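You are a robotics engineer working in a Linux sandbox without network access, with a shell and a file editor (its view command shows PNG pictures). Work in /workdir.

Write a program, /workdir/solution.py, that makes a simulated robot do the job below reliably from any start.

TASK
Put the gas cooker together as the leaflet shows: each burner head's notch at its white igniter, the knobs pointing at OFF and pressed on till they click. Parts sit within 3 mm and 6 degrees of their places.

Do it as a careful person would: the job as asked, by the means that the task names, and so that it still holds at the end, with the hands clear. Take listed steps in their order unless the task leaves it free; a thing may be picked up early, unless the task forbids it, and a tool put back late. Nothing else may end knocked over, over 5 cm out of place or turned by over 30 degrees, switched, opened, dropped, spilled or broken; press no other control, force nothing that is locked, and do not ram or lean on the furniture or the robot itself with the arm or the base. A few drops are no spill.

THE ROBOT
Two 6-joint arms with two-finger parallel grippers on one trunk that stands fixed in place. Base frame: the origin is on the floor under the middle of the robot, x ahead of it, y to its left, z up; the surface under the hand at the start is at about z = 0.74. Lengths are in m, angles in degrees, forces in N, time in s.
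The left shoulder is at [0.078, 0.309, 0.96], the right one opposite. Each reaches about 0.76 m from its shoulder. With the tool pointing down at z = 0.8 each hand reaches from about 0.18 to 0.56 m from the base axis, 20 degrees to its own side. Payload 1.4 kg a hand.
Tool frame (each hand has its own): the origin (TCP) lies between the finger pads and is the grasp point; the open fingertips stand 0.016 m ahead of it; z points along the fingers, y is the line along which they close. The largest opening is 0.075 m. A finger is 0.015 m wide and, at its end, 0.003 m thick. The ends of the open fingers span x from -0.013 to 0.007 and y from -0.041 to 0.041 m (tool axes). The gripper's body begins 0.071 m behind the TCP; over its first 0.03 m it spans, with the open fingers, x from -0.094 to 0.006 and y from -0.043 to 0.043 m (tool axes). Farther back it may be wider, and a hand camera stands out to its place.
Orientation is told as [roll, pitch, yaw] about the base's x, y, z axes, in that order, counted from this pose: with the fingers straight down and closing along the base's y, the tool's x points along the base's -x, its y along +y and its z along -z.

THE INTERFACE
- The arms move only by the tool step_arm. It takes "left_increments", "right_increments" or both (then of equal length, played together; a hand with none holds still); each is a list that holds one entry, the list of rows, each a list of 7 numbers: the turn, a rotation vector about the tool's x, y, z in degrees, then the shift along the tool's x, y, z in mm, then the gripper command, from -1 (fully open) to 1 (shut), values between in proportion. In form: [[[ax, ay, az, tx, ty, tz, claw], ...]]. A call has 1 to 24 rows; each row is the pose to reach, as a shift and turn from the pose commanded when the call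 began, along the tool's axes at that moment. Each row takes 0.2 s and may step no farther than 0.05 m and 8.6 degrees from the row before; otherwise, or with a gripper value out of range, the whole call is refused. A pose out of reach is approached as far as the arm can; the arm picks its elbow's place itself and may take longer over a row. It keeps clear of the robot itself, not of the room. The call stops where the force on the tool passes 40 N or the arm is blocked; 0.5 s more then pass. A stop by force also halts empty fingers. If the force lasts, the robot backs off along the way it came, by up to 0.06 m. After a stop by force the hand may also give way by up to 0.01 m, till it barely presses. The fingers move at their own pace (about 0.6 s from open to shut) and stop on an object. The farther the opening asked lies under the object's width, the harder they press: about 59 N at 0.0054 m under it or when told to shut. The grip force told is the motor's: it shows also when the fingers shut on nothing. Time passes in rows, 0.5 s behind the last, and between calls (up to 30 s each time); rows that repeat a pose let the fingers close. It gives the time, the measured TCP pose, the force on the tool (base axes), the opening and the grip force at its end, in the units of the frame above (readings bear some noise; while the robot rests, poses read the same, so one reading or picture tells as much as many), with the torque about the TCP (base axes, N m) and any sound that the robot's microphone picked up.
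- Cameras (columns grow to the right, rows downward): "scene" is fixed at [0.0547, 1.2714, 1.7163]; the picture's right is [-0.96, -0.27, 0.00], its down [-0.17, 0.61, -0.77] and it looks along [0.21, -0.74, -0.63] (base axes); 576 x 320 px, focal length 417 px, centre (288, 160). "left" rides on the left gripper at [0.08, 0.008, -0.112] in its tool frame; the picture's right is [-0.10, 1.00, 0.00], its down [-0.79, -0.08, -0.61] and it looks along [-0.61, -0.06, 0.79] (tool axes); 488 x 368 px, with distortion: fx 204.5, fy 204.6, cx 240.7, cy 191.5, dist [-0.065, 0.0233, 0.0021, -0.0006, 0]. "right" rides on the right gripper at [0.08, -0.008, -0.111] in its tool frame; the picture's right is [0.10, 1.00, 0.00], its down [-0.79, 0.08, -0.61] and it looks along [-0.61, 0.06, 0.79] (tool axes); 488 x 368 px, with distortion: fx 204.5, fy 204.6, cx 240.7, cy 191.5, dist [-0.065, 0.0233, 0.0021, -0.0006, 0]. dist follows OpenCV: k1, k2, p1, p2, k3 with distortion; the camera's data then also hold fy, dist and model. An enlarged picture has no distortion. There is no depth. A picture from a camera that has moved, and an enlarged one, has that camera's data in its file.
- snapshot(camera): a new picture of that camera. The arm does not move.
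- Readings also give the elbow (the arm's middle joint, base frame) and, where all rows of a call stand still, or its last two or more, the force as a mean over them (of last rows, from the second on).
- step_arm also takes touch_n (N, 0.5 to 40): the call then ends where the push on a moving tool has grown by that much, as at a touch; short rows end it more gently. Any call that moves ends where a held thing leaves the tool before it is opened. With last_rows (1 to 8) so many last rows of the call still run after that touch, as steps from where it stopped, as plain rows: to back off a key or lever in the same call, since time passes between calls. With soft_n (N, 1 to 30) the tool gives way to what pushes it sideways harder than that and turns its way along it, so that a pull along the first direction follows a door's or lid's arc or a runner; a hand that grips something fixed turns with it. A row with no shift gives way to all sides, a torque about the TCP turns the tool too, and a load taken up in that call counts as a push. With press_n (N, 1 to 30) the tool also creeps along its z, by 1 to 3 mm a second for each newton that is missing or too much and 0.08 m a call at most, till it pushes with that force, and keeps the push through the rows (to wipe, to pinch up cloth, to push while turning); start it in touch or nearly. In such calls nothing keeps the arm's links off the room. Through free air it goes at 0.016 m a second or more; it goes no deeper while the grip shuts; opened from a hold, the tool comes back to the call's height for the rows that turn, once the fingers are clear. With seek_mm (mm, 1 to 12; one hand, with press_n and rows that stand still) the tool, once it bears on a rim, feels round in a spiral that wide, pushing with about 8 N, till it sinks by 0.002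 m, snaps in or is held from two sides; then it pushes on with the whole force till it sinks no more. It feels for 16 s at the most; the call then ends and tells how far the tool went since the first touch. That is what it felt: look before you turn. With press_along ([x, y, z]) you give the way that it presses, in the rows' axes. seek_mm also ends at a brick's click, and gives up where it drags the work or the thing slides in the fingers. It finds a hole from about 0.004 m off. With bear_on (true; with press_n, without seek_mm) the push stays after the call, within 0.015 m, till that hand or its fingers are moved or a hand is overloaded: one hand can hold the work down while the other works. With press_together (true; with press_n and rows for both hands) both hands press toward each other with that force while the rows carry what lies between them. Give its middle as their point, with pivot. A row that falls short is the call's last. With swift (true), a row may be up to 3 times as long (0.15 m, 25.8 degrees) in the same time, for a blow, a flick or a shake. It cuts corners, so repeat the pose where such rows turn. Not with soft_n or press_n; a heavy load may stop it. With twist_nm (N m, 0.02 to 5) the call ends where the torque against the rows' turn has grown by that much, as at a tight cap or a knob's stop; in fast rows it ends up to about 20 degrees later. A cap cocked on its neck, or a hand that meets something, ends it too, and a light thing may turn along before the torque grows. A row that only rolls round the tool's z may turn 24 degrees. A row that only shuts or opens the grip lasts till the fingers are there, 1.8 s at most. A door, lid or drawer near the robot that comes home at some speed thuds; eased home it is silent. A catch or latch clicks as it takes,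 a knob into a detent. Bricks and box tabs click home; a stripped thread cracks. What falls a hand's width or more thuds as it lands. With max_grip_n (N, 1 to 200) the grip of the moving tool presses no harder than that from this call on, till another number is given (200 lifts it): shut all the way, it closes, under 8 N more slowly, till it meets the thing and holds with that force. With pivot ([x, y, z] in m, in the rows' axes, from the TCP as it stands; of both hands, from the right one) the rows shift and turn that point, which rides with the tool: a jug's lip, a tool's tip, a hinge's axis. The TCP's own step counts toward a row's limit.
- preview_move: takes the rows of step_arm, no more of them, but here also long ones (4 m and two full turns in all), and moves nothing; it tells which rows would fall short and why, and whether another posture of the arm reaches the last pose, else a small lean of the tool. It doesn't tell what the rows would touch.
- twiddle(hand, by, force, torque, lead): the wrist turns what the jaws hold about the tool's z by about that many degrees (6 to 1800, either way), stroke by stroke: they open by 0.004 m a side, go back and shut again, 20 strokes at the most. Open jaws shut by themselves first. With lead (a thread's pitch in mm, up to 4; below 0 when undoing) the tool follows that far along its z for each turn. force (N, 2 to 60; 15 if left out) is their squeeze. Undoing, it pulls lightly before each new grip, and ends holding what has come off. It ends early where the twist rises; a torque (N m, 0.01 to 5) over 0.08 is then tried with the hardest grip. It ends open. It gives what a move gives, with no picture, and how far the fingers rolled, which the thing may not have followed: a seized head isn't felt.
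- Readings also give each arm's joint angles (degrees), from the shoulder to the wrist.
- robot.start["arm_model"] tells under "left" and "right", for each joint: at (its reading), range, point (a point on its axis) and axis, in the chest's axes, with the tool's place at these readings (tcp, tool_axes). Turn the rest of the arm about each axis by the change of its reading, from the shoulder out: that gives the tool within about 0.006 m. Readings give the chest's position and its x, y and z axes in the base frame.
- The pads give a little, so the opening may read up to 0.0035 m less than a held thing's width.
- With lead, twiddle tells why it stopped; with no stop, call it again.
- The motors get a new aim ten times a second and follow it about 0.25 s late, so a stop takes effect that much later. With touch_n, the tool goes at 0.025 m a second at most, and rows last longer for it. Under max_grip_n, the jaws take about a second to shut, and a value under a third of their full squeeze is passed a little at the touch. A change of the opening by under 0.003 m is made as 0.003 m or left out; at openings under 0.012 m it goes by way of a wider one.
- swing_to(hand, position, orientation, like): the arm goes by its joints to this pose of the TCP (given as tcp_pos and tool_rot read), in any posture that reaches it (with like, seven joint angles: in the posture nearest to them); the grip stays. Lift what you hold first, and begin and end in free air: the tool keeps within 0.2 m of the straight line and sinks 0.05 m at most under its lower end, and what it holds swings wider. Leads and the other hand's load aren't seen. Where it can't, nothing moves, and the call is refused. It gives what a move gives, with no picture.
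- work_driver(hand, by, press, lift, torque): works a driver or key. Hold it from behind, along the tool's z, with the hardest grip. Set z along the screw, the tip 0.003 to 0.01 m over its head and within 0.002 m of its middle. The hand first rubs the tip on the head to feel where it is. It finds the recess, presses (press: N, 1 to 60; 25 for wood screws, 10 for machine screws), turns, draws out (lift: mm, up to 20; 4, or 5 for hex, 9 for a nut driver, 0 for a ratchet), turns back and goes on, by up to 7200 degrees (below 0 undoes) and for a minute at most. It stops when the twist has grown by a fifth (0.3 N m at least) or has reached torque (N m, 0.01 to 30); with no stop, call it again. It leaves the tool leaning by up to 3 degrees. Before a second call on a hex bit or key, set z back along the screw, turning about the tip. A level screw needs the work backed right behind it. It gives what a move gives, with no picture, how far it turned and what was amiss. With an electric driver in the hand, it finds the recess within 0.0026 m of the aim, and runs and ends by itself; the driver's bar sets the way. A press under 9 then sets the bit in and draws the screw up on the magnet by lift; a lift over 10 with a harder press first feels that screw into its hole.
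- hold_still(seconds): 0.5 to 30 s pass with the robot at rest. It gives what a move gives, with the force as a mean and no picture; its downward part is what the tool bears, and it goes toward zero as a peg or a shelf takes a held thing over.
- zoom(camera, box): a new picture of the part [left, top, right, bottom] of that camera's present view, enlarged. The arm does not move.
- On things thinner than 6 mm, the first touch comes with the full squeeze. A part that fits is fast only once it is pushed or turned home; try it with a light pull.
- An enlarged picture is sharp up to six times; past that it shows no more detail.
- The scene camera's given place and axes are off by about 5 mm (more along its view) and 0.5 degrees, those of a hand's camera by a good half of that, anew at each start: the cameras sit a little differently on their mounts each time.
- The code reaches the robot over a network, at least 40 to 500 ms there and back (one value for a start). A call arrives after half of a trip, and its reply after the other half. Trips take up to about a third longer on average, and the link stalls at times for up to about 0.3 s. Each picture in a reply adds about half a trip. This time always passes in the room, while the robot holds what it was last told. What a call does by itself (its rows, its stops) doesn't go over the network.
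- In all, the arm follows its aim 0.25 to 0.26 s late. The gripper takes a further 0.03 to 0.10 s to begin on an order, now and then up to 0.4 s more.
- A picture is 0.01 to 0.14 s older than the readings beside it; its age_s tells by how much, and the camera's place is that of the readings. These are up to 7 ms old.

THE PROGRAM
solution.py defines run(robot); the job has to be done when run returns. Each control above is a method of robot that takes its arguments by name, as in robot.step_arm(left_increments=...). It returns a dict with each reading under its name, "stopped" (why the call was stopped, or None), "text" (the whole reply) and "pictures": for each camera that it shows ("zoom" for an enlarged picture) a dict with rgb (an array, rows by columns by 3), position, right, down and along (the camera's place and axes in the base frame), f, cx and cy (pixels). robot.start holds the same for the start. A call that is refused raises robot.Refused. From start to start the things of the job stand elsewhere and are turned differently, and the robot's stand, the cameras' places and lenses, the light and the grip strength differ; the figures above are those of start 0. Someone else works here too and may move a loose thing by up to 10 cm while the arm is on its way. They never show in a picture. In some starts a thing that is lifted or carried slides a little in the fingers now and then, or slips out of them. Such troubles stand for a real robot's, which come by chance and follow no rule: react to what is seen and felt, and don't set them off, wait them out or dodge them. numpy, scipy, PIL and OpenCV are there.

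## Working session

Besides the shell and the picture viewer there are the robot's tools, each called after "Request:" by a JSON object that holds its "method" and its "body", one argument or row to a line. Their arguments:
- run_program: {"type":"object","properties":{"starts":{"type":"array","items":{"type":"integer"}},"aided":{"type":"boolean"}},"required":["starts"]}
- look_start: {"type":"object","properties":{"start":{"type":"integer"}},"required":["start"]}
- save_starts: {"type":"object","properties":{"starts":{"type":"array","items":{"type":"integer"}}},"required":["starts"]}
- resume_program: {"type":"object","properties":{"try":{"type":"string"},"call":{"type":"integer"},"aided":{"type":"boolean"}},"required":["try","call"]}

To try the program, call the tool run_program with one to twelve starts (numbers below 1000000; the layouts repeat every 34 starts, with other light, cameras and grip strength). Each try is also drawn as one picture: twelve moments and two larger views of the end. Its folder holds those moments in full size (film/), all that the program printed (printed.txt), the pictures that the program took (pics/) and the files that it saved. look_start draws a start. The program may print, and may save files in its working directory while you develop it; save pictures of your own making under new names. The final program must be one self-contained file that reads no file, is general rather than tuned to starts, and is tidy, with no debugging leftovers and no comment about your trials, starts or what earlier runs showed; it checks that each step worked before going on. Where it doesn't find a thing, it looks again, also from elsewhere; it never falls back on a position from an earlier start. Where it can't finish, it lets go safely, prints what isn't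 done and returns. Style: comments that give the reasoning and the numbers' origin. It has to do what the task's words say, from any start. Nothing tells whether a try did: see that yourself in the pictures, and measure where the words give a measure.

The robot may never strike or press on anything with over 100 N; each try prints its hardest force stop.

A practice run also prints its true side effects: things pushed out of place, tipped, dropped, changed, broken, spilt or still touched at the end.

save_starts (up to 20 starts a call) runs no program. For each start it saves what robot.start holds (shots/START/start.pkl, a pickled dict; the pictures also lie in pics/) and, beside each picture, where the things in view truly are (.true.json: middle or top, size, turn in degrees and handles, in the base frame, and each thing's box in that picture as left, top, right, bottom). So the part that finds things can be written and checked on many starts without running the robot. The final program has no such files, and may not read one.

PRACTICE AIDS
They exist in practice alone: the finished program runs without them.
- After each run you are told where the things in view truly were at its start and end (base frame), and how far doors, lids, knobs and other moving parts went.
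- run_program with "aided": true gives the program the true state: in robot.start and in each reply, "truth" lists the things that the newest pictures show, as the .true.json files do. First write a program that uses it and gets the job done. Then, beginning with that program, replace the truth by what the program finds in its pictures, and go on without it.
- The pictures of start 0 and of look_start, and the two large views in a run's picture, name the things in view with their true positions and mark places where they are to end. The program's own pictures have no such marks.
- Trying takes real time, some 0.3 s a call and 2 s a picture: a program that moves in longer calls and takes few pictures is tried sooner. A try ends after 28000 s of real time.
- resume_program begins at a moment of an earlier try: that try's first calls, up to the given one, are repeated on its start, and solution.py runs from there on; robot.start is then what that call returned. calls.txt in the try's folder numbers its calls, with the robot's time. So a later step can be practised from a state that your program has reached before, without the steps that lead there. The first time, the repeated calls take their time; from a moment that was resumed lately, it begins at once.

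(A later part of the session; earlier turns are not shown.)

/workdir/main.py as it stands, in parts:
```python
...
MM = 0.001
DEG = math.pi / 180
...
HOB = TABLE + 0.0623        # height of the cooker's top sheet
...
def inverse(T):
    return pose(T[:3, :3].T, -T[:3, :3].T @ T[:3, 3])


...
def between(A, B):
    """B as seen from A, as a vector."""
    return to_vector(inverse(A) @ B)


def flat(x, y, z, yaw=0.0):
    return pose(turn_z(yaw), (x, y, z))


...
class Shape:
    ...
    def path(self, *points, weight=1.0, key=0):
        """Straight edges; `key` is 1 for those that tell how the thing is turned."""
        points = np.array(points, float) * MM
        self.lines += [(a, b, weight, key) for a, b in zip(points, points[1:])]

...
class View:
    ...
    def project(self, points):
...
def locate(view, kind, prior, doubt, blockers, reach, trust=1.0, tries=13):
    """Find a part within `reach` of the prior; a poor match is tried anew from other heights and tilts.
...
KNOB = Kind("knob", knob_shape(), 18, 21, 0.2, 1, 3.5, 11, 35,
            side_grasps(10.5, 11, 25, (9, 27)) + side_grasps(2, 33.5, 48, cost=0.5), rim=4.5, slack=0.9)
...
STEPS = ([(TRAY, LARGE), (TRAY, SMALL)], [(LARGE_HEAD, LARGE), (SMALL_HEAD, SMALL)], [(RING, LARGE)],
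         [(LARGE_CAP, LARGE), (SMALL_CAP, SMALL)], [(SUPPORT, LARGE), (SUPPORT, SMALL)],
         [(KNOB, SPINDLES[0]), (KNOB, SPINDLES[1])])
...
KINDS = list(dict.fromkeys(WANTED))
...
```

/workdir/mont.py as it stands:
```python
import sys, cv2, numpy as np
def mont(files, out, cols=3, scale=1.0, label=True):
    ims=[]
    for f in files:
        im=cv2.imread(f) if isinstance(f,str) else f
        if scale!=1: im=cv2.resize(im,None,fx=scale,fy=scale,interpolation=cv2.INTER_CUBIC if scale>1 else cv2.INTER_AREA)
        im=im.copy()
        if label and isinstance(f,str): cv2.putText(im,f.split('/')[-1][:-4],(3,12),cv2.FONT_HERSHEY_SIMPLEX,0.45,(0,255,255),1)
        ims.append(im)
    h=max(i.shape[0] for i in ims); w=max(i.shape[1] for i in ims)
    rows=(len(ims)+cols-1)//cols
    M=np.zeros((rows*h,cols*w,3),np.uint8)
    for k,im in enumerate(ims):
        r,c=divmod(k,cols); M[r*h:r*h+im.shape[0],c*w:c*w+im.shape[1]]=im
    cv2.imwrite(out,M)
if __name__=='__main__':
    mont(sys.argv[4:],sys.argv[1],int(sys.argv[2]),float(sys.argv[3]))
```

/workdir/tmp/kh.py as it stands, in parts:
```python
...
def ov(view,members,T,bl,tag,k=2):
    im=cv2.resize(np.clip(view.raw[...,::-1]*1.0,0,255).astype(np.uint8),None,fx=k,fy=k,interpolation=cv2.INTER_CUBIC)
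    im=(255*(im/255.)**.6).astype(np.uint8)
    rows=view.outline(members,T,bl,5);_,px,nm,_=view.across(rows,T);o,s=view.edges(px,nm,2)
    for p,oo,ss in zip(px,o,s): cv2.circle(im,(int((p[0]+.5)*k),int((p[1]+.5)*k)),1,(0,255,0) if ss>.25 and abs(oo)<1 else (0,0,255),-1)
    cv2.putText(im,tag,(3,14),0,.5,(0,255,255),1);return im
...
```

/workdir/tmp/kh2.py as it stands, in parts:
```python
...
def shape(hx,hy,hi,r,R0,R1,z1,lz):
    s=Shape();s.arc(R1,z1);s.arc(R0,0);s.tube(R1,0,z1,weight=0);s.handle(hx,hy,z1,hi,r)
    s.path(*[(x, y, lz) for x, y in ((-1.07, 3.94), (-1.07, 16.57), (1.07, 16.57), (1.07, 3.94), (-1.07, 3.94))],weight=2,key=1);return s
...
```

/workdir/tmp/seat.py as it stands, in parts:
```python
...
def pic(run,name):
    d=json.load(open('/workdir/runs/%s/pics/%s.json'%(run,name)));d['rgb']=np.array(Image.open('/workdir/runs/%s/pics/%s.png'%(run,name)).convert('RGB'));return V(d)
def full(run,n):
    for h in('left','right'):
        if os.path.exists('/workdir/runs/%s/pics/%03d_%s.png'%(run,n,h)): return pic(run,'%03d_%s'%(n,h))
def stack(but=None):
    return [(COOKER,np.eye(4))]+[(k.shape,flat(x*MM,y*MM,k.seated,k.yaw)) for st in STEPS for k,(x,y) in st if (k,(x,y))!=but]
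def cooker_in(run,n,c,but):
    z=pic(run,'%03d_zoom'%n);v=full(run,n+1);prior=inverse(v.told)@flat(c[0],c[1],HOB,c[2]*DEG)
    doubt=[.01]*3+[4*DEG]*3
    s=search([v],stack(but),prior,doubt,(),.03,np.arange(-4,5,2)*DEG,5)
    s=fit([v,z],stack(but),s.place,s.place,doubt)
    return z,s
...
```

Request:
{"method": "run_program", "body": {
  "starts": [181,182,183,184,185,186,187,188,189,190,191,192]
}}

```text
start 181: the program ran to its end; ended at 517 s after 468 calls; force stops 0; side effects: none; picture: runs/041_start181/film.png
truly, at the start (base frame, m): gas cooker middle [0.616, 0.179, 0.786], turned 99.0 degrees; burner tray middle [0.421, 0.673, 0.747], turned -67.0 degrees; large burner head middle [0.384, -0.037, 0.753], turned -177.0 degrees; brass flame ring middle [0.388, 0.077, 0.747], turned -105.0 degrees; large burner cap middle [0.388, 0.419, 0.747], turned -165.0 degrees; pan support middle [0.642, 0.621, 0.77], turned -36.0 degrees; burner tray middle [0.44, -0.207, 0.747], turned 57.0 degrees; small burner head middle [0.373, 0.504, 0.753], turned 173.0 degrees; small burner cap middle [0.357, 0.177, 0.747], turned -99.0 degrees; pan support middle [0.694, -0.171, 0.77], turned -2.0 degrees; control knob middle [0.398, 0.254, 0.75], turned 36.0 degrees; control knob middle [0.375, 0.325, 0.75], turned 37.0 degrees
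truly, at the end (base frame, m): gas cooker middle [0.616, 0.179, 0.786], turned 99.0 degrees; burner tray middle [0.566, 0.264, 0.809], turned -120.0 degrees; large burner head middle [0.598, 0.062, 0.823], turned 99.0 degrees; brass flame ring middle [0.598, 0.062, 0.837], turned -96.0 degrees; large burner cap middle [0.597, 0.063, 0.846], turned 153.0 degrees; pan support middle [0.564, 0.264, 0.832], turned -81.0 degrees; burner tray middle [0.598, 0.061, 0.809], turned 96.0 degrees; small burner head middle [0.566, 0.264, 0.823], turned 100.0 degrees; small burner cap middle [0.566, 0.264, 0.837], turned -80.0 degrees; pan support middle [0.597, 0.061, 0.832], turned 9.0 degrees; control knob middle [0.714, 0.137, 0.816], turned 98.0 degrees; control knob middle [0.7, 0.228, 0.816], turned 100.0 degrees
The cooker is put together.

start 182: the program ran to its end; ended at 521 s after 466 calls; force stops 1, the hardest at 40 N; side effects: none; picture: runs/041_start182/film.png
truly, at the start (base frame, m): gas cooker middle [0.425, 0.282, 0.786], turned 88.0 degrees; burner tray middle [0.26, 0.655, 0.747], turned 16.0 degrees; large burner head middle [0.226, 0.023, 0.753], turned -3.0 degrees; brass flame ring middle [0.209, 0.116, 0.747], turned -88.0 degrees; large burner cap middle [0.23, 0.402, 0.747], turned -96.0 degrees; pan support middle [0.44, 0.61, 0.77], turned -175.0 degrees; burner tray middle [0.312, -0.182, 0.747], turned -115.0 degrees; small burner head middle [0.214, 0.518, 0.753], turned -57.0 degrees; small burner cap middle [0.23, 0.185, 0.747], turned -88.0 degrees; pan support middle [0.563, -0.062, 0.77], turned -3.0 degrees; control knob middle [0.215, 0.25, 0.75], turned -116.0 degrees; control knob middle [0.244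, 0.324, 0.75], turned -50.0 degrees
truly, at the end (base frame, m): gas cooker middle [0.425, 0.282, 0.786], turned 88.0 degrees; burner tray middle [0.391, 0.374, 0.809], turned -34.0 degrees; large burner head middle [0.386, 0.17, 0.823], turned 89.0 degrees; brass flame ring middle [0.386, 0.171, 0.837], turned -35.0 degrees; large burner cap middle [0.386, 0.171, 0.846], turned -128.0 degrees; pan support middle [0.391, 0.374, 0.832], turned 178.0 degrees; burner tray middle [0.385, 0.17, 0.809], turned 12.0 degrees; small burner head middle [0.391, 0.374, 0.823], turned 89.0 degrees; small burner cap middle [0.39, 0.374, 0.837], turned 21.0 degrees; pan support middle [0.385, 0.169, 0.832], turned -1.0 degrees; control knob middle [0.513, 0.222, 0.816], turned 89.0 degrees; control knob middle [0.516, 0.314, 0.816], turned 88.0 degrees
Trying anew, as a move ended early: stopped in row 1 (left hand): the force on the tool passed its limit at 40 N (the readings are from after the stop); the commanded pose is now the measured one.
Trying anew, as the robot's body is in the way.
The cooker is put together.

start 183: the program ran to its end; ended at 618 s after 487 calls; force stops 0; side effects: none; picture: runs/041_start183/film.png
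truly, at the start (base frame, m): gas cooker middle [0.571, 0.238, 0.786], turned 85.0 degrees; burner tray middle [0.486, 0.699, 0.747], turned 91.0 degrees; large burner head middle [0.342, -0.009, 0.753], turned -136.0 degrees; brass flame ring middle [0.349, 0.118, 0.747], turned -94.0 degrees; large burner cap middle [0.37, 0.466, 0.747], turned -52.0 degrees; pan support middle [0.755, 0.572, 0.77], turned 95.0 degrees; burner tray middle [0.473, -0.175, 0.747], turned 16.0 degrees; small burner head middle [0.325, 0.573, 0.753], turned -178.0 degrees; small burner cap middle [0.327, 0.19, 0.747], turned -90.0 degrees; pan support middle [0.675, -0.171, 0.77], turned -29.0 degrees; control knob middle [0.308, 0.259, 0.75], turned -36.0 degrees; control knob middle [0.374, 0.354, 0.75], turned -88.0 degrees
truly, at the end (base frame, m): gas cooker middle [0.571, 0.238, 0.786], turned 85.0 degrees; burner tray middle [0.542, 0.331, 0.809], turned 45.0 degrees; large burner head middle [0.525, 0.128, 0.823], turned 86.0 degrees; brass flame ring middle [0.526, 0.127, 0.837], turned -88.0 degrees; large burner cap middle [0.526, 0.128, 0.846], turned -107.0 degrees; pan support middle [0.542, 0.33, 0.832], turned 85.0 degrees; burner tray middle [0.525, 0.128, 0.809], turned 41.0 degrees; small burner head middle [0.542, 0.331, 0.823], turned 85.0 degrees; small burner cap middle [0.543, 0.331, 0.837], turned -64.0 degrees; pan support middle [0.525, 0.127, 0.832], turned -4.0 degrees; control knob middle [0.656, 0.173, 0.816], turned 84.0 degrees; control knob middle [0.664, 0.265, 0.816], turned 86.0 degrees
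The cooker is put together.

start 184: the program ran to its end; ended at 967 s after 816 calls; force stops 0; side effects: none; picture: runs/041_start184/film.png
truly, at the start (base frame, m): gas cooker middle [0.613, 0.128, 0.786], turned -92.0 degrees; burner tray middle [0.448, 0.606, 0.747], turned -165.0 degrees; large burner head middle [0.423, -0.07, 0.753], turned -112.0 degrees; brass flame ring middle [0.357, 0.021, 0.747], turned -92.0 degrees; large burner cap middle [0.417, 0.309, 0.747], turned -95.0 degrees; pan support middle [0.68, 0.603, 0.77], turned -134.0 degrees; burner tray middle [0.417, -0.281, 0.747], turned 50.0 degrees; small burner head middle [0.522, 0.454, 0.753], turned 108.0 degrees; small burner cap middle [0.433, 0.063, 0.747], turned -68.0 degrees; pan support middle [0.625, -0.291, 0.77], turned -110.0 degrees; control knob middle [0.378, 0.144, 0.75], turned -86.0 degrees; control knob middle [0.429, 0.155, 0.75], turned -92.0 degrees
truly, at the end (base frame, m): gas cooker middle [0.613, 0.128, 0.786], turned -92.0 degrees; burner tray middle [0.652, 0.24, 0.809], turned 151.0 degrees; large burner head middle [0.652, 0.24, 0.823], turned -92.0 degrees; brass flame ring middle [0.652, 0.24, 0.837], turned -58.0 degrees; large burner cap middle [0.653, 0.24, 0.846], turned -95.0 degrees; pan support middle [0.651, 0.241, 0.832], turned 178.0 degrees; burner tray middle [0.645, 0.036, 0.809], turned 78.0 degrees; small burner head middle [0.646, 0.036, 0.823], turned -91.0 degrees; small burner cap middle [0.646, 0.036, 0.837], turned -53.0 degrees; pan support middle [0.645, 0.036, 0.832], turned -92.0 degrees; control knob middle [0.521, 0.097, 0.816], turned -92.0 degrees
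Trying anew, as a move ended early: stopped in row 4 (left hand): the held thing left the tool; the commanded pose is now the measured one.
Trying anew, as the arm fell short.
The cooker is put together.

start 185: the program ran to its end; ended at 493 s after 456 calls; force stops 0; side effects: none; picture: runs/041_start185/film.png
truly, at the start (base frame, m): gas cooker middle [0.505, 0.266, 0.786], turned -85.0 degrees; burner tray middle [0.344, 0.745, 0.747], turned 157.0 degrees; large burner head middle [0.291, -0.029, 0.753], turned -90.0 degrees; brass flame ring middle [0.281, 0.093, 0.747], turned -70.0 degrees; large burner cap middle [0.283, 0.439, 0.747], turned -86.0 degrees; pan support middle [0.583, 0.61, 0.77], turned -93.0 degrees; burner tray middle [0.342, -0.204, 0.747], turned 161.0 degrees; small burner head middle [0.409, 0.58, 0.753], turned 35.0 degrees; small burner cap middle [0.294, 0.233, 0.747], turned -91.0 degrees; pan support middle [0.544, -0.136, 0.77], turned -87.0 degrees; control knob middle [0.321, 0.308, 0.75], turned 25.0 degrees; control knob middle [0.253, 0.339, 0.75], turned 66.0 degrees
truly, at the end (base frame, m): gas cooker middle [0.505, 0.266, 0.786], turned -85.0 degrees; burner tray middle [0.53, 0.382, 0.809], turned 111.0 degrees; large burner head middle [0.531, 0.382, 0.823], turned -85.0 degrees; brass flame ring middle [0.531, 0.381, 0.837], turned 6.0 degrees; large burner cap middle [0.531, 0.381, 0.846], turned -151.0 degrees; pan support middle [0.529, 0.381, 0.832], turned -85.0 degrees; burner tray middle [0.548, 0.179, 0.809], turned -92.0 degrees; small burner head middle [0.548, 0.179, 0.823], turned -85.0 degrees; small burner cap middle [0.547, 0.179, 0.837], turned -74.0 degrees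; pan support middle [0.547, 0.18, 0.832], turned -85.0 degrees; control knob middle [0.418, 0.224, 0.816], turned -85.0 degrees; control knob middle [0.41, 0.315, 0.816], turned -86.0 degrees
Trying anew, as a move ended early: stopped in row 5 (left hand): the held thing left the tool; the commanded pose is now the measured one.
The cooker is put together.

start 186: the program ran to its end; ended at 723 s after 541 calls; force stops 0; side effects: none; picture: runs/041_start186/film.png
truly, at the start (base frame, m): gas cooker middle [0.595, 0.13, 0.786], turned -91.0 degrees; burner tray middle [0.466, 0.63, 0.747], turned -76.0 degrees; large burner head middle [0.38, -0.092, 0.753], turned -14.0 degrees; brass flame ring middle [0.399, 0.0, 0.747], turned -105.0 degrees; large burner cap middle [0.564, 0.398, 0.747], turned -176.0 degrees; pan support middle [0.667, 0.551, 0.77], turned 30.0 degrees; burner tray middle [0.491, -0.311, 0.747], turned -106.0 degrees; small burner head middle [0.422, 0.44, 0.753], turned 117.0 degrees; small burner cap middle [0.417, 0.131, 0.747], turned -89.0 degrees; pan support middle [0.685, -0.266, 0.77], turned -73.0 degrees; control knob middle [0.351, 0.131, 0.75], turned 133.0 degrees; control knob middle [0.391, 0.206, 0.75], turned -94.0 degrees
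truly, at the end (base frame, m): gas cooker middle [0.595, 0.13, 0.786], turned -91.0 degrees; burner tray middle [0.632, 0.243, 0.809], turned -116.0 degrees; large burner head middle [0.632, 0.242, 0.823], turned -92.0 degrees; brass flame ring middle [0.632, 0.242, 0.837], turned -77.0 degrees; large burner cap middle [0.632, 0.242, 0.846], turned -168.0 degrees; pan support middle [0.632, 0.242, 0.832], turned -1.0 degrees; burner tray middle [0.629, 0.038, 0.809], turned -69.0 degrees; small burner head middle [0.63, 0.038, 0.823], turned -92.0 degrees; small burner cap middle [0.63, 0.037, 0.837], turned -82.0 degrees; pan support middle [0.63, 0.037, 0.832], turned -1.0 degrees; control knob middle [0.505, 0.096, 0.816], turned -90.0 degrees; control knob middle [0.506, 0.188, 0.816], turned -92.0 degrees
Trying anew, as a move ended early: stopped in row 8 (left hand): the held thing left the tool; the commanded pose is now the measured one.
The cooker is put together.

start 187: the program ran to its end; ended at 594 s after 471 calls; force stops 0; side effects: none; picture: runs/041_start187/film.png
truly, at the start (base frame, m): gas cooker middle [0.595, 0.204, 0.786], turned -91.0 degrees; burner tray middle [0.442, 0.646, 0.747], turned 172.0 degrees; large burner head middle [0.369, -0.036, 0.753], turned 167.0 degrees; brass flame ring middle [0.395, 0.067, 0.747], turned -83.0 degrees; large burner cap middle [0.379, 0.456, 0.747], turned -81.0 degrees; pan support middle [0.638, 0.635, 0.77], turned 148.0 degrees; burner tray middle [0.416, -0.185, 0.747], turned -108.0 degrees; small burner head middle [0.458, 0.479, 0.753], turned -4.0 degrees; small burner cap middle [0.381, 0.145, 0.747], turned -89.0 degrees; pan support middle [0.638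, -0.131, 0.77], turned 138.0 degrees; control knob middle [0.397, 0.209, 0.75], turned -83.0 degrees; control knob middle [0.4, 0.273, 0.75], turned -50.0 degrees
truly, at the end (base frame, m): gas cooker middle [0.595, 0.204, 0.786], turned -91.0 degrees; burner tray middle [0.633, 0.316, 0.809], turned 119.0 degrees; large burner head middle [0.634, 0.317, 0.823], turned -91.0 degrees; brass flame ring middle [0.634, 0.316, 0.837], turned -43.0 degrees; large burner cap middle [0.634, 0.316, 0.846], turned -102.0 degrees; pan support middle [0.633, 0.315, 0.832], turned 179.0 degrees; burner tray middle [0.629, 0.112, 0.809], turned -98.0 degrees; small burner head middle [0.63, 0.113, 0.823], turned -91.0 degrees; small burner cap middle [0.631, 0.112, 0.837], turned -78.0 degrees; pan support middle [0.628, 0.111, 0.832], turned 179.0 degrees; control knob middle [0.505, 0.171, 0.816], turned -92.0 degrees; control knob middle [0.506, 0.263, 0.816], turned -93.0 degrees
The cooker is put together.

start 188: the program ran to its end; ended at 639 s after 569 calls; force stops 0; side effects: none; picture: runs/041_start188/film.png
truly, at the start (base frame, m): gas cooker middle [0.584, 0.149, 0.786], turned -82.0 degrees; burner tray middle [0.447, 0.616, 0.747], turned -180.0 degrees; large burner head middle [0.438, -0.175, 0.753], turned 173.0 degrees; brass flame ring middle [0.319, -0.021, 0.747], turned 169.0 degrees; large burner cap middle [0.541, 0.439, 0.747], turned -17.0 degrees; pan support middle [0.711, 0.615, 0.77], turned -117.0 degrees; burner tray middle [0.439, -0.32, 0.747], turned -119.0 degrees; small burner head middle [0.398, 0.48, 0.753], turned -174.0 degrees; small burner cap middle [0.366, 0.082, 0.747], turned -79.0 degrees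; pan support middle [0.726, -0.188, 0.77], turned -5.0 degrees; control knob middle [0.39, 0.241, 0.75], turned -92.0 degrees; control knob middle [0.379, 0.176, 0.75], turned 57.0 degrees
truly, at the end (base frame, m): gas cooker middle [0.584, 0.149, 0.786], turned -82.0 degrees; burner tray middle [0.603, 0.267, 0.809], turned 140.0 degrees; large burner head middle [0.604, 0.267, 0.823], turned -83.0 degrees; large burner cap middle [0.604, 0.266, 0.846], turned -40.0 degrees; pan support middle [0.602, 0.267, 0.832], turned -172.0 degrees; burner tray middle [0.632, 0.064, 0.809], turned -99.0 degrees; small burner head middle [0.633, 0.064, 0.823], turned -82.0 degrees; small burner cap middle [0.632, 0.064, 0.837], turned -61.0 degrees; pan support middle [0.631, 0.065, 0.832], turned 8.0 degrees; control knob middle [0.487, 0.193, 0.816], turned -82.0 degrees; control knob middle [0.5, 0.102, 0.816], turned -81.0 degrees
Trying anew, as something keeps the hand from the pan support.
Trying anew, as the cooker is not seen clearly.
The cooker is put together.

start 189: the program ran to its end; ended at 572 s after 456 calls; force stops 0; side effects: none; picture: runs/041_start189/film.png
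truly, at the start (base frame, m): gas cooker middle [0.472, 0.112, 0.786], turned -92.0 degrees; burner tray middle [0.3, 0.614, 0.747], turned -148.0 degrees; large burner head middle [0.29, -0.074, 0.753], turned -17.0 degrees; brass flame ring middle [0.26, 0.047, 0.747], turned -74.0 degrees; large burner cap middle [0.533, 0.45, 0.747], turned 175.0 degrees; pan support middle [0.499, 0.643, 0.77], turned 166.0 degrees; burner tray middle [0.369, -0.223, 0.747], turned 72.0 degrees; small burner head middle [0.338, 0.438, 0.753], turned 76.0 degrees; small burner cap middle [0.284, 0.13, 0.747], turned -103.0 degrees; pan support middle [0.595, -0.231, 0.77], turned 5.0 degrees; control knob middle [0.272, 0.205, 0.75], turned -132.0 degrees; control knob middle [0.295, 0.368, 0.75], turned -80.0 degrees
truly, at the end (base frame, m): gas cooker middle [0.472, 0.112, 0.786], turned -92.0 degrees; burner tray middle [0.511, 0.224, 0.809], turned 151.0 degrees; large burner head middle [0.511, 0.224, 0.823], turned -92.0 degrees; brass flame ring middle [0.511, 0.224, 0.837], turned 55.0 degrees; large burner cap middle [0.512, 0.224, 0.846], turned 143.0 degrees; pan support middle [0.512, 0.224, 0.832], turned 88.0 degrees; burner tray middle [0.504, 0.02, 0.809], turned 120.0 degrees; small burner head middle [0.506, 0.02, 0.823], turned -92.0 degrees; small burner cap middle [0.505, 0.02, 0.837], turned -65.0 degrees; pan support middle [0.504, 0.02, 0.832], turned 88.0 degrees; control knob middle [0.381, 0.08, 0.816], turned -93.0 degrees; control knob middle [0.384, 0.172, 0.816], turned -92.0 degrees
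The cooker is put together.

start 190: the program ran to its end; ended at 584 s after 459 calls; force stops 0; side effects: none; picture: runs/041_start190/film.png
truly, at the start (base frame, m): gas cooker middle [0.517, 0.189, 0.786], turned -90.0 degrees; burner tray middle [0.327, 0.656, 0.747], turned -157.0 degrees; large burner head middle [0.33, -0.041, 0.753], turned -123.0 degrees; brass flame ring middle [0.327, 0.065, 0.747], turned -90.0 degrees; large burner cap middle [0.339, 0.368, 0.747], turned -78.0 degrees; pan support middle [0.519, 0.591, 0.77], turned -169.0 degrees; burner tray middle [0.363, -0.215, 0.747], turned -92.0 degrees; small burner head middle [0.339, 0.456, 0.753], turned -150.0 degrees; small burner cap middle [0.327, 0.14, 0.747], turned -90.0 degrees; pan support middle [0.61, -0.158, 0.77], turned 41.0 degrees; control knob middle [0.34, 0.206, 0.75], turned -164.0 degrees; control knob middle [0.338, 0.274, 0.75], turned 142.0 degrees
truly, at the end (base frame, m): gas cooker middle [0.517, 0.189, 0.786], turned -90.0 degrees; burner tray middle [0.552, 0.302, 0.809], turned 154.0 degrees; large burner head middle [0.552, 0.302, 0.823], turned -90.0 degrees; brass flame ring middle [0.552, 0.302, 0.837], turned -91.0 degrees; large burner cap middle [0.552, 0.302, 0.846], turned -78.0 degrees; pan support middle [0.551, 0.302, 0.832], turned -180.0 degrees; burner tray middle [0.553, 0.097, 0.809], turned 10.0 degrees; small burner head middle [0.553, 0.098, 0.823], turned -90.0 degrees; small burner cap middle [0.553, 0.097, 0.837], turned -80.0 degrees; pan support middle [0.551, 0.096, 0.832], turned 90.0 degrees; control knob middle [0.427, 0.154, 0.816], turned -91.0 degrees; control knob middle [0.427, 0.246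, 0.816], turned -91.0 degrees
The cooker is put together.

start 191: the program ran to its end; ended at 498 s after 462 calls; force stops 0; side effects: none; picture: runs/041_start191/film.png
truly, at the start (base frame, m): gas cooker middle [0.497, 0.205, 0.786], turned -89.0 degrees; burner tray middle [0.305, 0.614, 0.747], turned 92.0 degrees; large burner head middle [0.301, 0.016, 0.753], turned -106.0 degrees; brass flame ring middle [0.277, 0.115, 0.747], turned -90.0 degrees; large burner cap middle [0.267, 0.448, 0.747], turned -93.0 degrees; pan support middle [0.478, 0.672, 0.77], turned -102.0 degrees; burner tray middle [0.416, -0.153, 0.747], turned 142.0 degrees; small burner head middle [0.501, 0.523, 0.753], turned -176.0 degrees; small burner cap middle [0.27, 0.188, 0.747], turned -86.0 degrees; pan support middle [0.629, -0.162, 0.77], turned -161.0 degrees; control knob middle [0.293, 0.259, 0.75], turned -91.0 degrees; control knob middle [0.316, 0.316, 0.75], turned -8.0 degrees
truly, at the end (base frame, m): gas cooker middle [0.497, 0.205, 0.786], turned -89.0 degrees; burner tray middle [0.531, 0.319, 0.809], turned 41.0 degrees; large burner head middle [0.531, 0.319, 0.823], turned -89.0 degrees; brass flame ring middle [0.53, 0.319, 0.837], turned -29.0 degrees; large burner cap middle [0.53, 0.319, 0.846], turned -162.0 degrees; pan support middle [0.531, 0.319, 0.832], turned -89.0 degrees; burner tray middle [0.534, 0.114, 0.809], turned 164.0 degrees; small burner head middle [0.535, 0.115, 0.823], turned -89.0 degrees; small burner cap middle [0.535, 0.115, 0.837], turned -34.0 degrees; pan support middle [0.534, 0.114, 0.832], turned -89.0 degrees; control knob middle [0.408, 0.169, 0.816], turned -89.0 degrees
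The cooker is put together.

start 192: the program ran to its end; ended at 616 s after 475 calls; force stops 0; side effects: none; picture: runs/041_start192/film.png
truly, at the start (base frame, m): gas cooker middle [0.466, 0.289, 0.786], turned -90.0 degrees; burner tray middle [0.306, 0.623, 0.747], turned 112.0 degrees; large burner head middle [0.407, 0.018, 0.753], turned 62.0 degrees; brass flame ring middle [0.295, 0.058, 0.747], turned -89.0 degrees; large burner cap middle [0.29, 0.393, 0.747], turned -81.0 degrees; pan support middle [0.601, 0.72, 0.77], turned -43.0 degrees; burner tray middle [0.361, -0.187, 0.747], turned -112.0 degrees; small burner head middle [0.266, 0.476, 0.753], turned -155.0 degrees; small burner cap middle [0.262, 0.173, 0.747], turned -77.0 degrees; pan support middle [0.619, -0.062, 0.77], turned -106.0 degrees; control knob middle [0.293, 0.245, 0.75], turned 90.0 degrees; control knob middle [0.268, 0.319, 0.75], turned 179.0 degrees
truly, at the end (base frame, m): gas cooker middle [0.466, 0.289, 0.786], turned -90.0 degrees; burner tray middle [0.502, 0.401, 0.809], turned 74.0 degrees; large burner head middle [0.503, 0.401, 0.823], turned -90.0 degrees; brass flame ring middle [0.503, 0.401, 0.837], turned 1.0 degrees; large burner cap middle [0.503, 0.401, 0.846], turned -101.0 degrees; pan support middle [0.503, 0.4, 0.832], turned 0.0 degrees; burner tray middle [0.501, 0.197, 0.809], turned -17.0 degrees; small burner head middle [0.502, 0.197, 0.823], turned -90.0 degrees; small burner cap middle [0.501, 0.197, 0.837], turned -29.0 degrees; pan support middle [0.5, 0.196, 0.832], turned -90.0 degrees; control knob middle [0.376, 0.254, 0.816], turned -89.0 degrees; control knob middle [0.377, 0.346, 0.816],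 turned -91.0 degrees
The cooker is put together.
```

```bash
cd /workdir; cat tmp/seat.py | head -30; for s in 184 191; do echo == $s; ls runs/041_start$s/film; grep -n -i -E "snap|click|heard" runs/041_start$s/calls.txt | cut -c1-200 | head; tail -5 runs/041_start$s/calls.txt | cut -c1-200; ls runs/041_start$s/pics | tail -4; done; grep -n -i -E "stop|force" runs/041_start182/calls.txt | cut -c1-250 | head
```

```text
"""replay see_seated on the saved pictures of an unharnessed run"""
import json
from kh import *
from PIL import Image
def pic(run,name):
    d=json.load(open('/workdir/runs/%s/pics/%s.json'%(run,name)));d['rgb']=np.array(Image.open('/workdir/runs/%s/pics/%s.png'%(run,name)).convert('RGB'));return V(d)
def full(run,n):
    for h in('left','right'):
        if os.path.exists('/workdir/runs/%s/pics/%03d_%s.png'%(run,n,h)): return pic(run,'%03d_%s'%(n,h))
def stack(but=None):
    return [(COOKER,np.eye(4))]+[(k.shape,flat(x*MM,y*MM,k.seated,k.yaw)) for st in STEPS for k,(x,y) in st if (k,(x,y))!=but]
def cooker_in(run,n,c,but):
    z=pic(run,'%03d_zoom'%n);v=full(run,n+1);prior=inverse(v.told)@flat(c[0],c[1],HOB,c[2]*DEG)
    doubt=[.01]*3+[4*DEG]*3
    s=search([v],stack(but),prior,doubt,(),.03,np.arange(-4,5,2)*DEG,5)
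    s=fit([v,z],stack(but),s.place,s.place,doubt)
    return z,s
if __name__=='__main__':
    ims=[]
    for n in (760,763,766):
        but=(LARGE_CAP,LARGE);z,s=cooker_in('038_start159',n,(.432,.121,-86),but)
        seat=flat(LARGE[0]*MM,LARGE[1]*MM,LARGE_CAP.seated)
        others=[(sh,s.place@T,-.3*MM) for sh,T in stack(but)]
        for doubt in ([3*MM,3*MM,4*MM]+[7*DEG]*3,[1*MM,1*MM,.3*MM]+[.3*DEG]*3):
            seen=locate(z,LARGE_CAP,s.place@seat,doubt,others,.008)
            m=between(seat,inverse(s.place)@seen.place)
            print(n,'cq%.2f q%.2f'%(s.quality,seen.quality),(m[:3]/MM).round(1),(m[3:]/DEG).round(1),'sd',(np.diag(seen.covariance)**.5/([MM]*3+[DEG]*3)).round(2))
            ims.append(ov(z,LARGE_CAP.members,seen.place,others,str(n),1))
    cv2.imwrite('tmp/m.png',np.vstack([np.hstack(ims[0::2]),np.hstack(ims[1::2])]))
== 184
00_0s.png
01_33s.png
02_71s.png
03_109s.png
04_161s.png
05_229s.png
06_325s.png
07_449s.png
08_622s.png
09_729s.png
10_853s.png
11_967s.png
3:3 2.6 s snapshot
8:8 6.2 s snapshot
11:11 7.1 s snapshot
13:13 10.8 s snapshot
15:15 14.1 s snapshot
17:17 16.5 s snapshot
19:19 20.1 s snapshot
22:22 27.3 s snapshot
24:24 29.6 s snapshot
26:26 33.4 s snapshot
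812 957.9 s snapshot
813 960.5 s step_arm
814 960.6 s zoom
815 960.9 s snapshot
816 966.4 s step_arm
869_zoom.json
869_zoom.png
870_left.json
870_left.png
== 191
00_0s.png
01_18s.png
02_44s.png
03_71s.png
04_96s.png
05_123s.png
06_171s.png
07_215s.png
08_268s.png
09_330s.png
10_414s.png
11_498s.png
3:3 2.4 s snapshot
8:8 5.3 s snapshot
11:11 5.9 s snapshot
13:13 9.5 s snapshot
15:15 13.0 s snapshot
17:17 15.2 s snapshot
19:19 18.2 s snapshot
22:22 24.3 s snapshot
24:24 26.5 s snapshot
26:26 30.0 s snapshot
458 491.9 s snapshot
459 494.6 s step_arm
460 494.7 s zoom
461 494.9 s snapshot
462 498.2 s step_arm
503_zoom.json
503_zoom.png
504_left.json
504_left.png
```

View /workdir/runs/041_start184/film.png

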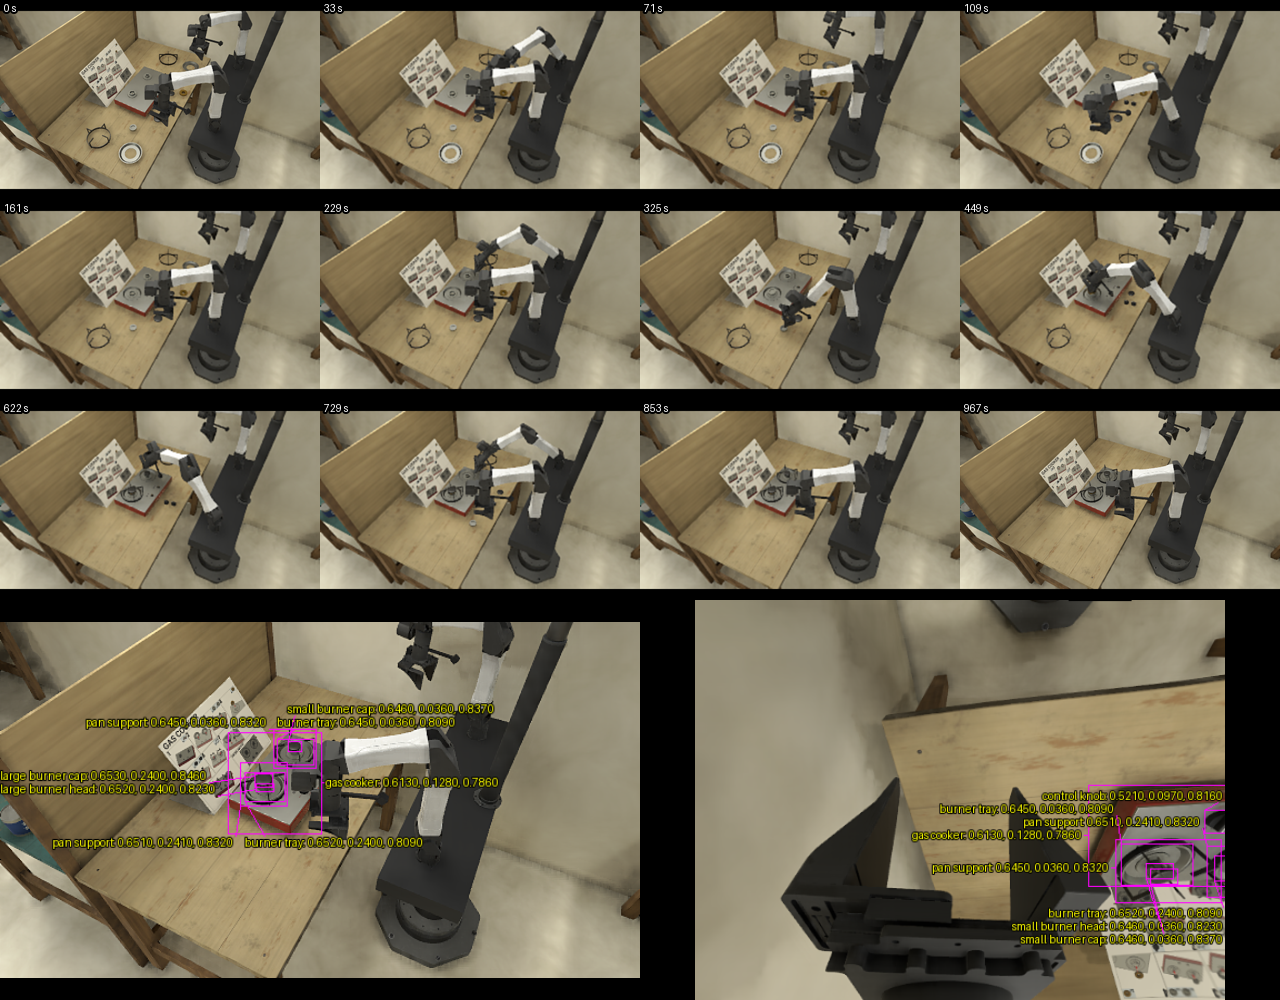

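```bash
cd /workdir && for s in 184 191; do ls runs/041_start$s/pics/*_left.png | tail -12 > tmp/l$s; done; python mont.py tmp/m.png 4 0.7 $(cat tmp/l184 | tail -12) && python mont.py tmp/m2.png 4 0.7 $(cat tmp/l191 | tail -12); cat tmp/l184 tmp/l191 | xargs -n1 basename | paste -sd' '
```

```text
827_left.png 831_left.png 835_left.png 839_left.png 843_left.png 851_left.png 854_left.png 858_left.png 861_left.png 864_left.png 867_left.png 870_left.png 460_left.png 464_left.png 468_left.png 473_left.png 477_left.png 485_left.png 488_left.png 492_left.png 495_left.png 498_left.png 501_left.png 504_left.png
```

View /workdir/tmp/m.png

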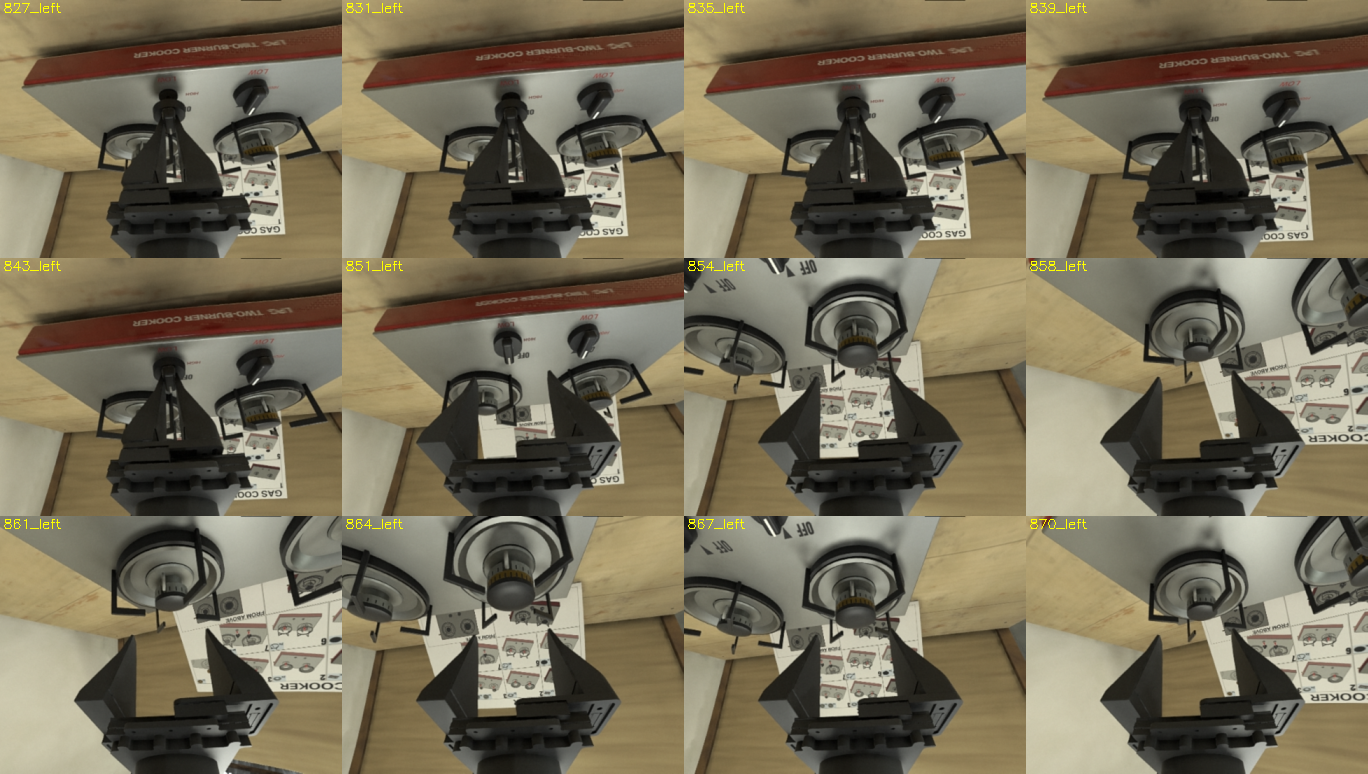

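```bash
cd /workdir && export PYTHONPATH=$PYTHONPATH:tmp && cat > tmp/hid.py <<'E'
"""hid.py RUN cx cy yaw kind : measure parts of a kind on the check pictures (zoom followed by a full view, open hand)"""
from seat import *
import glob
run=sys.argv[1];c=tuple(map(float,sys.argv[2:5]));kind={k.name:k for k in KINDS}[sys.argv[5]];last=int(sys.argv[6]) if len(sys.argv)>6 else 150
zs=sorted(int(os.path.basename(f).split('_')[0]) for f in glob.glob('/workdir/runs/%s/pics/*_zoom.png'%run))
ims=[]
for n in zs:
    if n<zs[-1]-last or n+2 in zs and n+4 not in zs and 0: continue
    if full(run,n+1) is None or (n+2 in zs and full(run,n+3) is None): continue     # a fitting look is followed by the dial's zoom
    z=pic(run,'%03d_zoom'%n)
    for st in STEPS:
        for k,(x,y) in st:
            if k is not kind: continue
            seat=flat(x*MM,y*MM,k.seated,k.yaw);P=inverse(z.told)@flat(c[0],c[1],HOB,c[2]*DEG)@seat
            if np.linalg.norm(z.project(P[None,:3,3])[0]-z.size/2)>230 or z.focal[0]<(600 if k is KNOB else 300): continue
            z,s=cooker_in(run,n,c,(k,(x,y)))
            others=[(sh,s.place@T,-.3*MM) for sh,T in stack((k,(x,y)))][:1]
            seen=locate(z,k,s.place@seat,[3*MM,3*MM,.5*MM,.1*DEG,.1*DEG,7*DEG],others,.008,tries=1)
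            m=between(seat,inverse(s.place)@seen.place)
            if seen.quality>.5:
                print(n,(x,y),'cq%.2f q%.2f k%.2f'%(s.quality,seen.quality,seen.keyed),(m[:3]/MM).round(1),'turn %.1f'%(m[5]/DEG))
                ims.append(ov(z,k.members,seen.place,others,'%s %d %s'%(run,n,(x,y)),1))
if ims: cv2.imwrite('tmp/h_%s.png'%run,np.hstack(ims[-2:]))
E
(python tmp/hid.py 041_start184 .613 .128 -92 knob 130 > tmp/a.txt &  python tmp/hid.py 041_start191 .497 .205 -89 knob 130 > tmp/b.txt; wait); cat tmp/a.txt; echo; cat tmp/b.txt; python - <<'E'
import cv2,numpy as np
a=[cv2.imread('tmp/h_041_start%d.png'%s) for s in(184,191)]
w=max(i.shape[1] for i in a);cv2.imwrite('tmp/m.png',np.vstack([np.pad(i,((0,0),(0,w-i.shape[1]),(0,0))) for i in a]))
E
```

```text
809 (-46.0, -86.5) cq0.34 q0.90 k0.91 [0.2 0.6 0.4] turn 0.2

429 (-46.0, -86.5) cq0.35 q0.85 k0.79 [-0.   0.4  0.4] turn -0.6
484 (46.0, -86.5) cq0.37 q0.77 k0.80 [-0.2  0.9  0.5] turn -0.1
```

View /workdir/tmp/m.png

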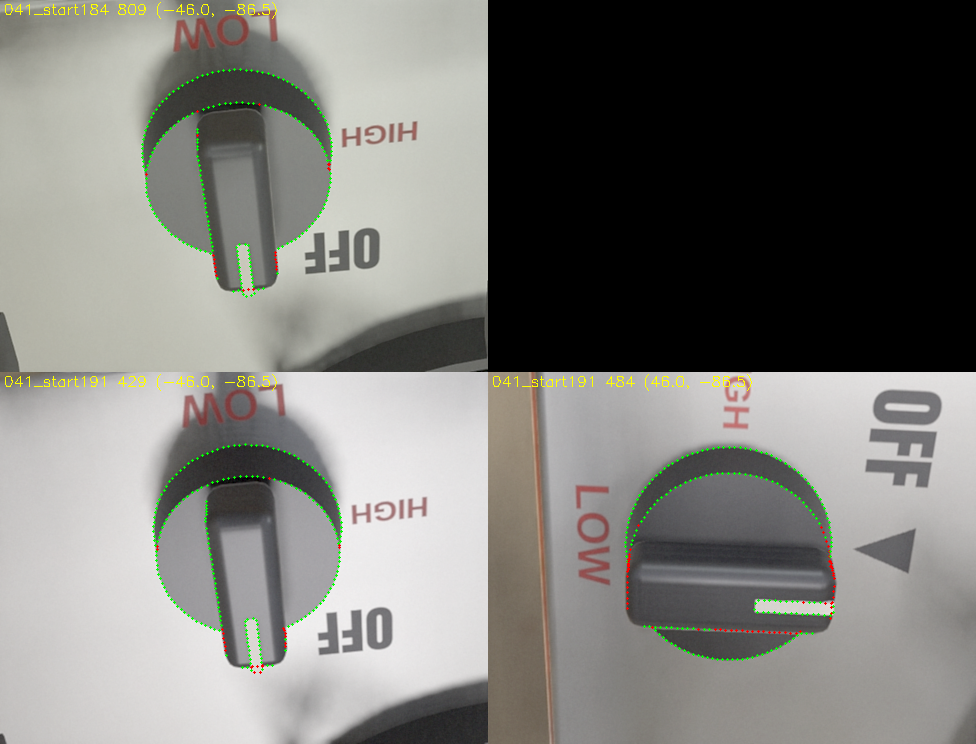

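```bash
cd /workdir && cat runs/041_start182/printed.txt; ls runs/041_start182; awk '{print $1,$2,$4}' runs/041_start182/calls.txt | grep -v -E "zoom|snapshot" | paste -sd';' | sed 's/ step_arm//g' | cut -c1-3500
```

```text
Trying anew, as a move ended early: stopped in row 1 (left hand): the force on the tool passed its limit at 40 N (the readings are from after the stop); the commanded pose is now the measured one.
Trying anew, as the robot's body is in the way.
The cooker is put together.
calls.txt
film
film.png
pics
printed.txt
solution.py
1 0.8 swing_to;2 2.2;6 3.6 swing_to;7 5.4;12 8.4;14 11.9;16 14.1;18 17.6;20 20.6;21 23.4;23 25.6;25 29.0;27 32.6;28 34.0;34 43.5;38 48.2;42 54.6;47 60.2;48 61.2;51 64.0;52 69.0;54 70.8;55 72.2;57 74.0;58 75.2;59 76.2;61 80.3;64 82.6;67 84.2;70 85.8;73 90.1;76 91.9;77 93.0;78 93.9;79 95.3;82 99.8;83 102.0;85 103.7;86 105.2;88 106.8;89 108.0;90 109.1;92 115.4;93 117.0;96 119.2;99 121.3;102 123.2;103 124.4;104 125.2;105 127.0;108 133.7;109 139.1;110 140.1;112 141.6;113 141.7 preview_move;114 143.1;116 144.4;117 145.6;118 146.6;120 152.8;121 156.0;124 157.7;127 159.1;130 160.8;133 165.1;136 167.0;137 168.0;138 168.8;139 170.0;142 175.7;144 177.2;145 177.3 preview_move;146 178.7;148 180.5;149 182.2;150 183.2;152 188.3;155 190.0;158 192.1;161 196.7;164 198.6;165 199.6;166 200.4;167 201.7;170 208.5;172 210.0;173 210.1 preview_move;174 211.8;176 213.1;177 214.0;178 214.8 swing_to;179 216.0;180 220.2;182 222.1;183 223.3;184 224.3;185 227.0;187 228.5;188 228.6 preview_move;189 230.0;191 231.3;192 232.5;193 233.5;195 237.1;198 238.8;201 240.3;204 241.9;207 243.9;208 244.9;209 245.8;210 246.8;213 251.5;215 253.0;216 253.1 preview_move;217 254.7;219 255.9;220 257.9;221 258.9;223 264.0;226 265.7;229 267.1;232 268.8;235 270.6;236 271.7;237 272.5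;238 273.8;241 278.9;243 280.1;244 280.2 preview_move;245 283.5;247 285.1;248 285.2 preview_move;249 286.9;251 288.1;252 289.0;253 290.2;254 291.2;256 295.5;259 297.1;262 299.2;265 301.1;266 301.9;267 302.8;268 303.8;271 307.5;273 309.2;274 310.6;276 312.3;277 313.5;278 314.5;280 318.6;283 320.9;286 322.4;289 324.2;292 328.4;295 330.4;296 331.4;297 332.2;298 333.6;301 336.3;302 338.6;304 340.3;305 341.8;307 343.5;308 344.7;309 345.8;311 350.4;314 352.9;317 354.7;320 356.5;323 358.8;326 363.4;329 365.6;330 366.7;331 367.5;332 368.9;335 373.3;336 378.4;338 379.9;339 380.0 preview_move;340 381.6;342 383.3;343 384.1;344 385.8;345 386.8;347 393.2;348 394.4;352 396.5;356 398.4;360 400.3;364 402.4;368 404.9;372 409.5;376 414.3;380 419.0;381 420.2;382 421.6;383 422.4;384 423.8;387 433.1;388 433.9;390 435.3;391 435.4 preview_move;392 437.9;394 439.6;395 440.8;396 441.9;398 448.0;399 451.6;401 453.4;402 454.6;403 455.7;404 461.6;406 463.3;407 464.7;409 466.4;410 467.6;411 468.6;413 474.2;417 476.2;421 478.1;425 479.9;429 482.0;433 486.9;437 491.5;441 496.4;442 497.6;443 498.6;444 499.4;445 500.9;448 503.4;451 506.4;454 509.3;457 512.2;460 514.9;463 517.7;466 520.9
```

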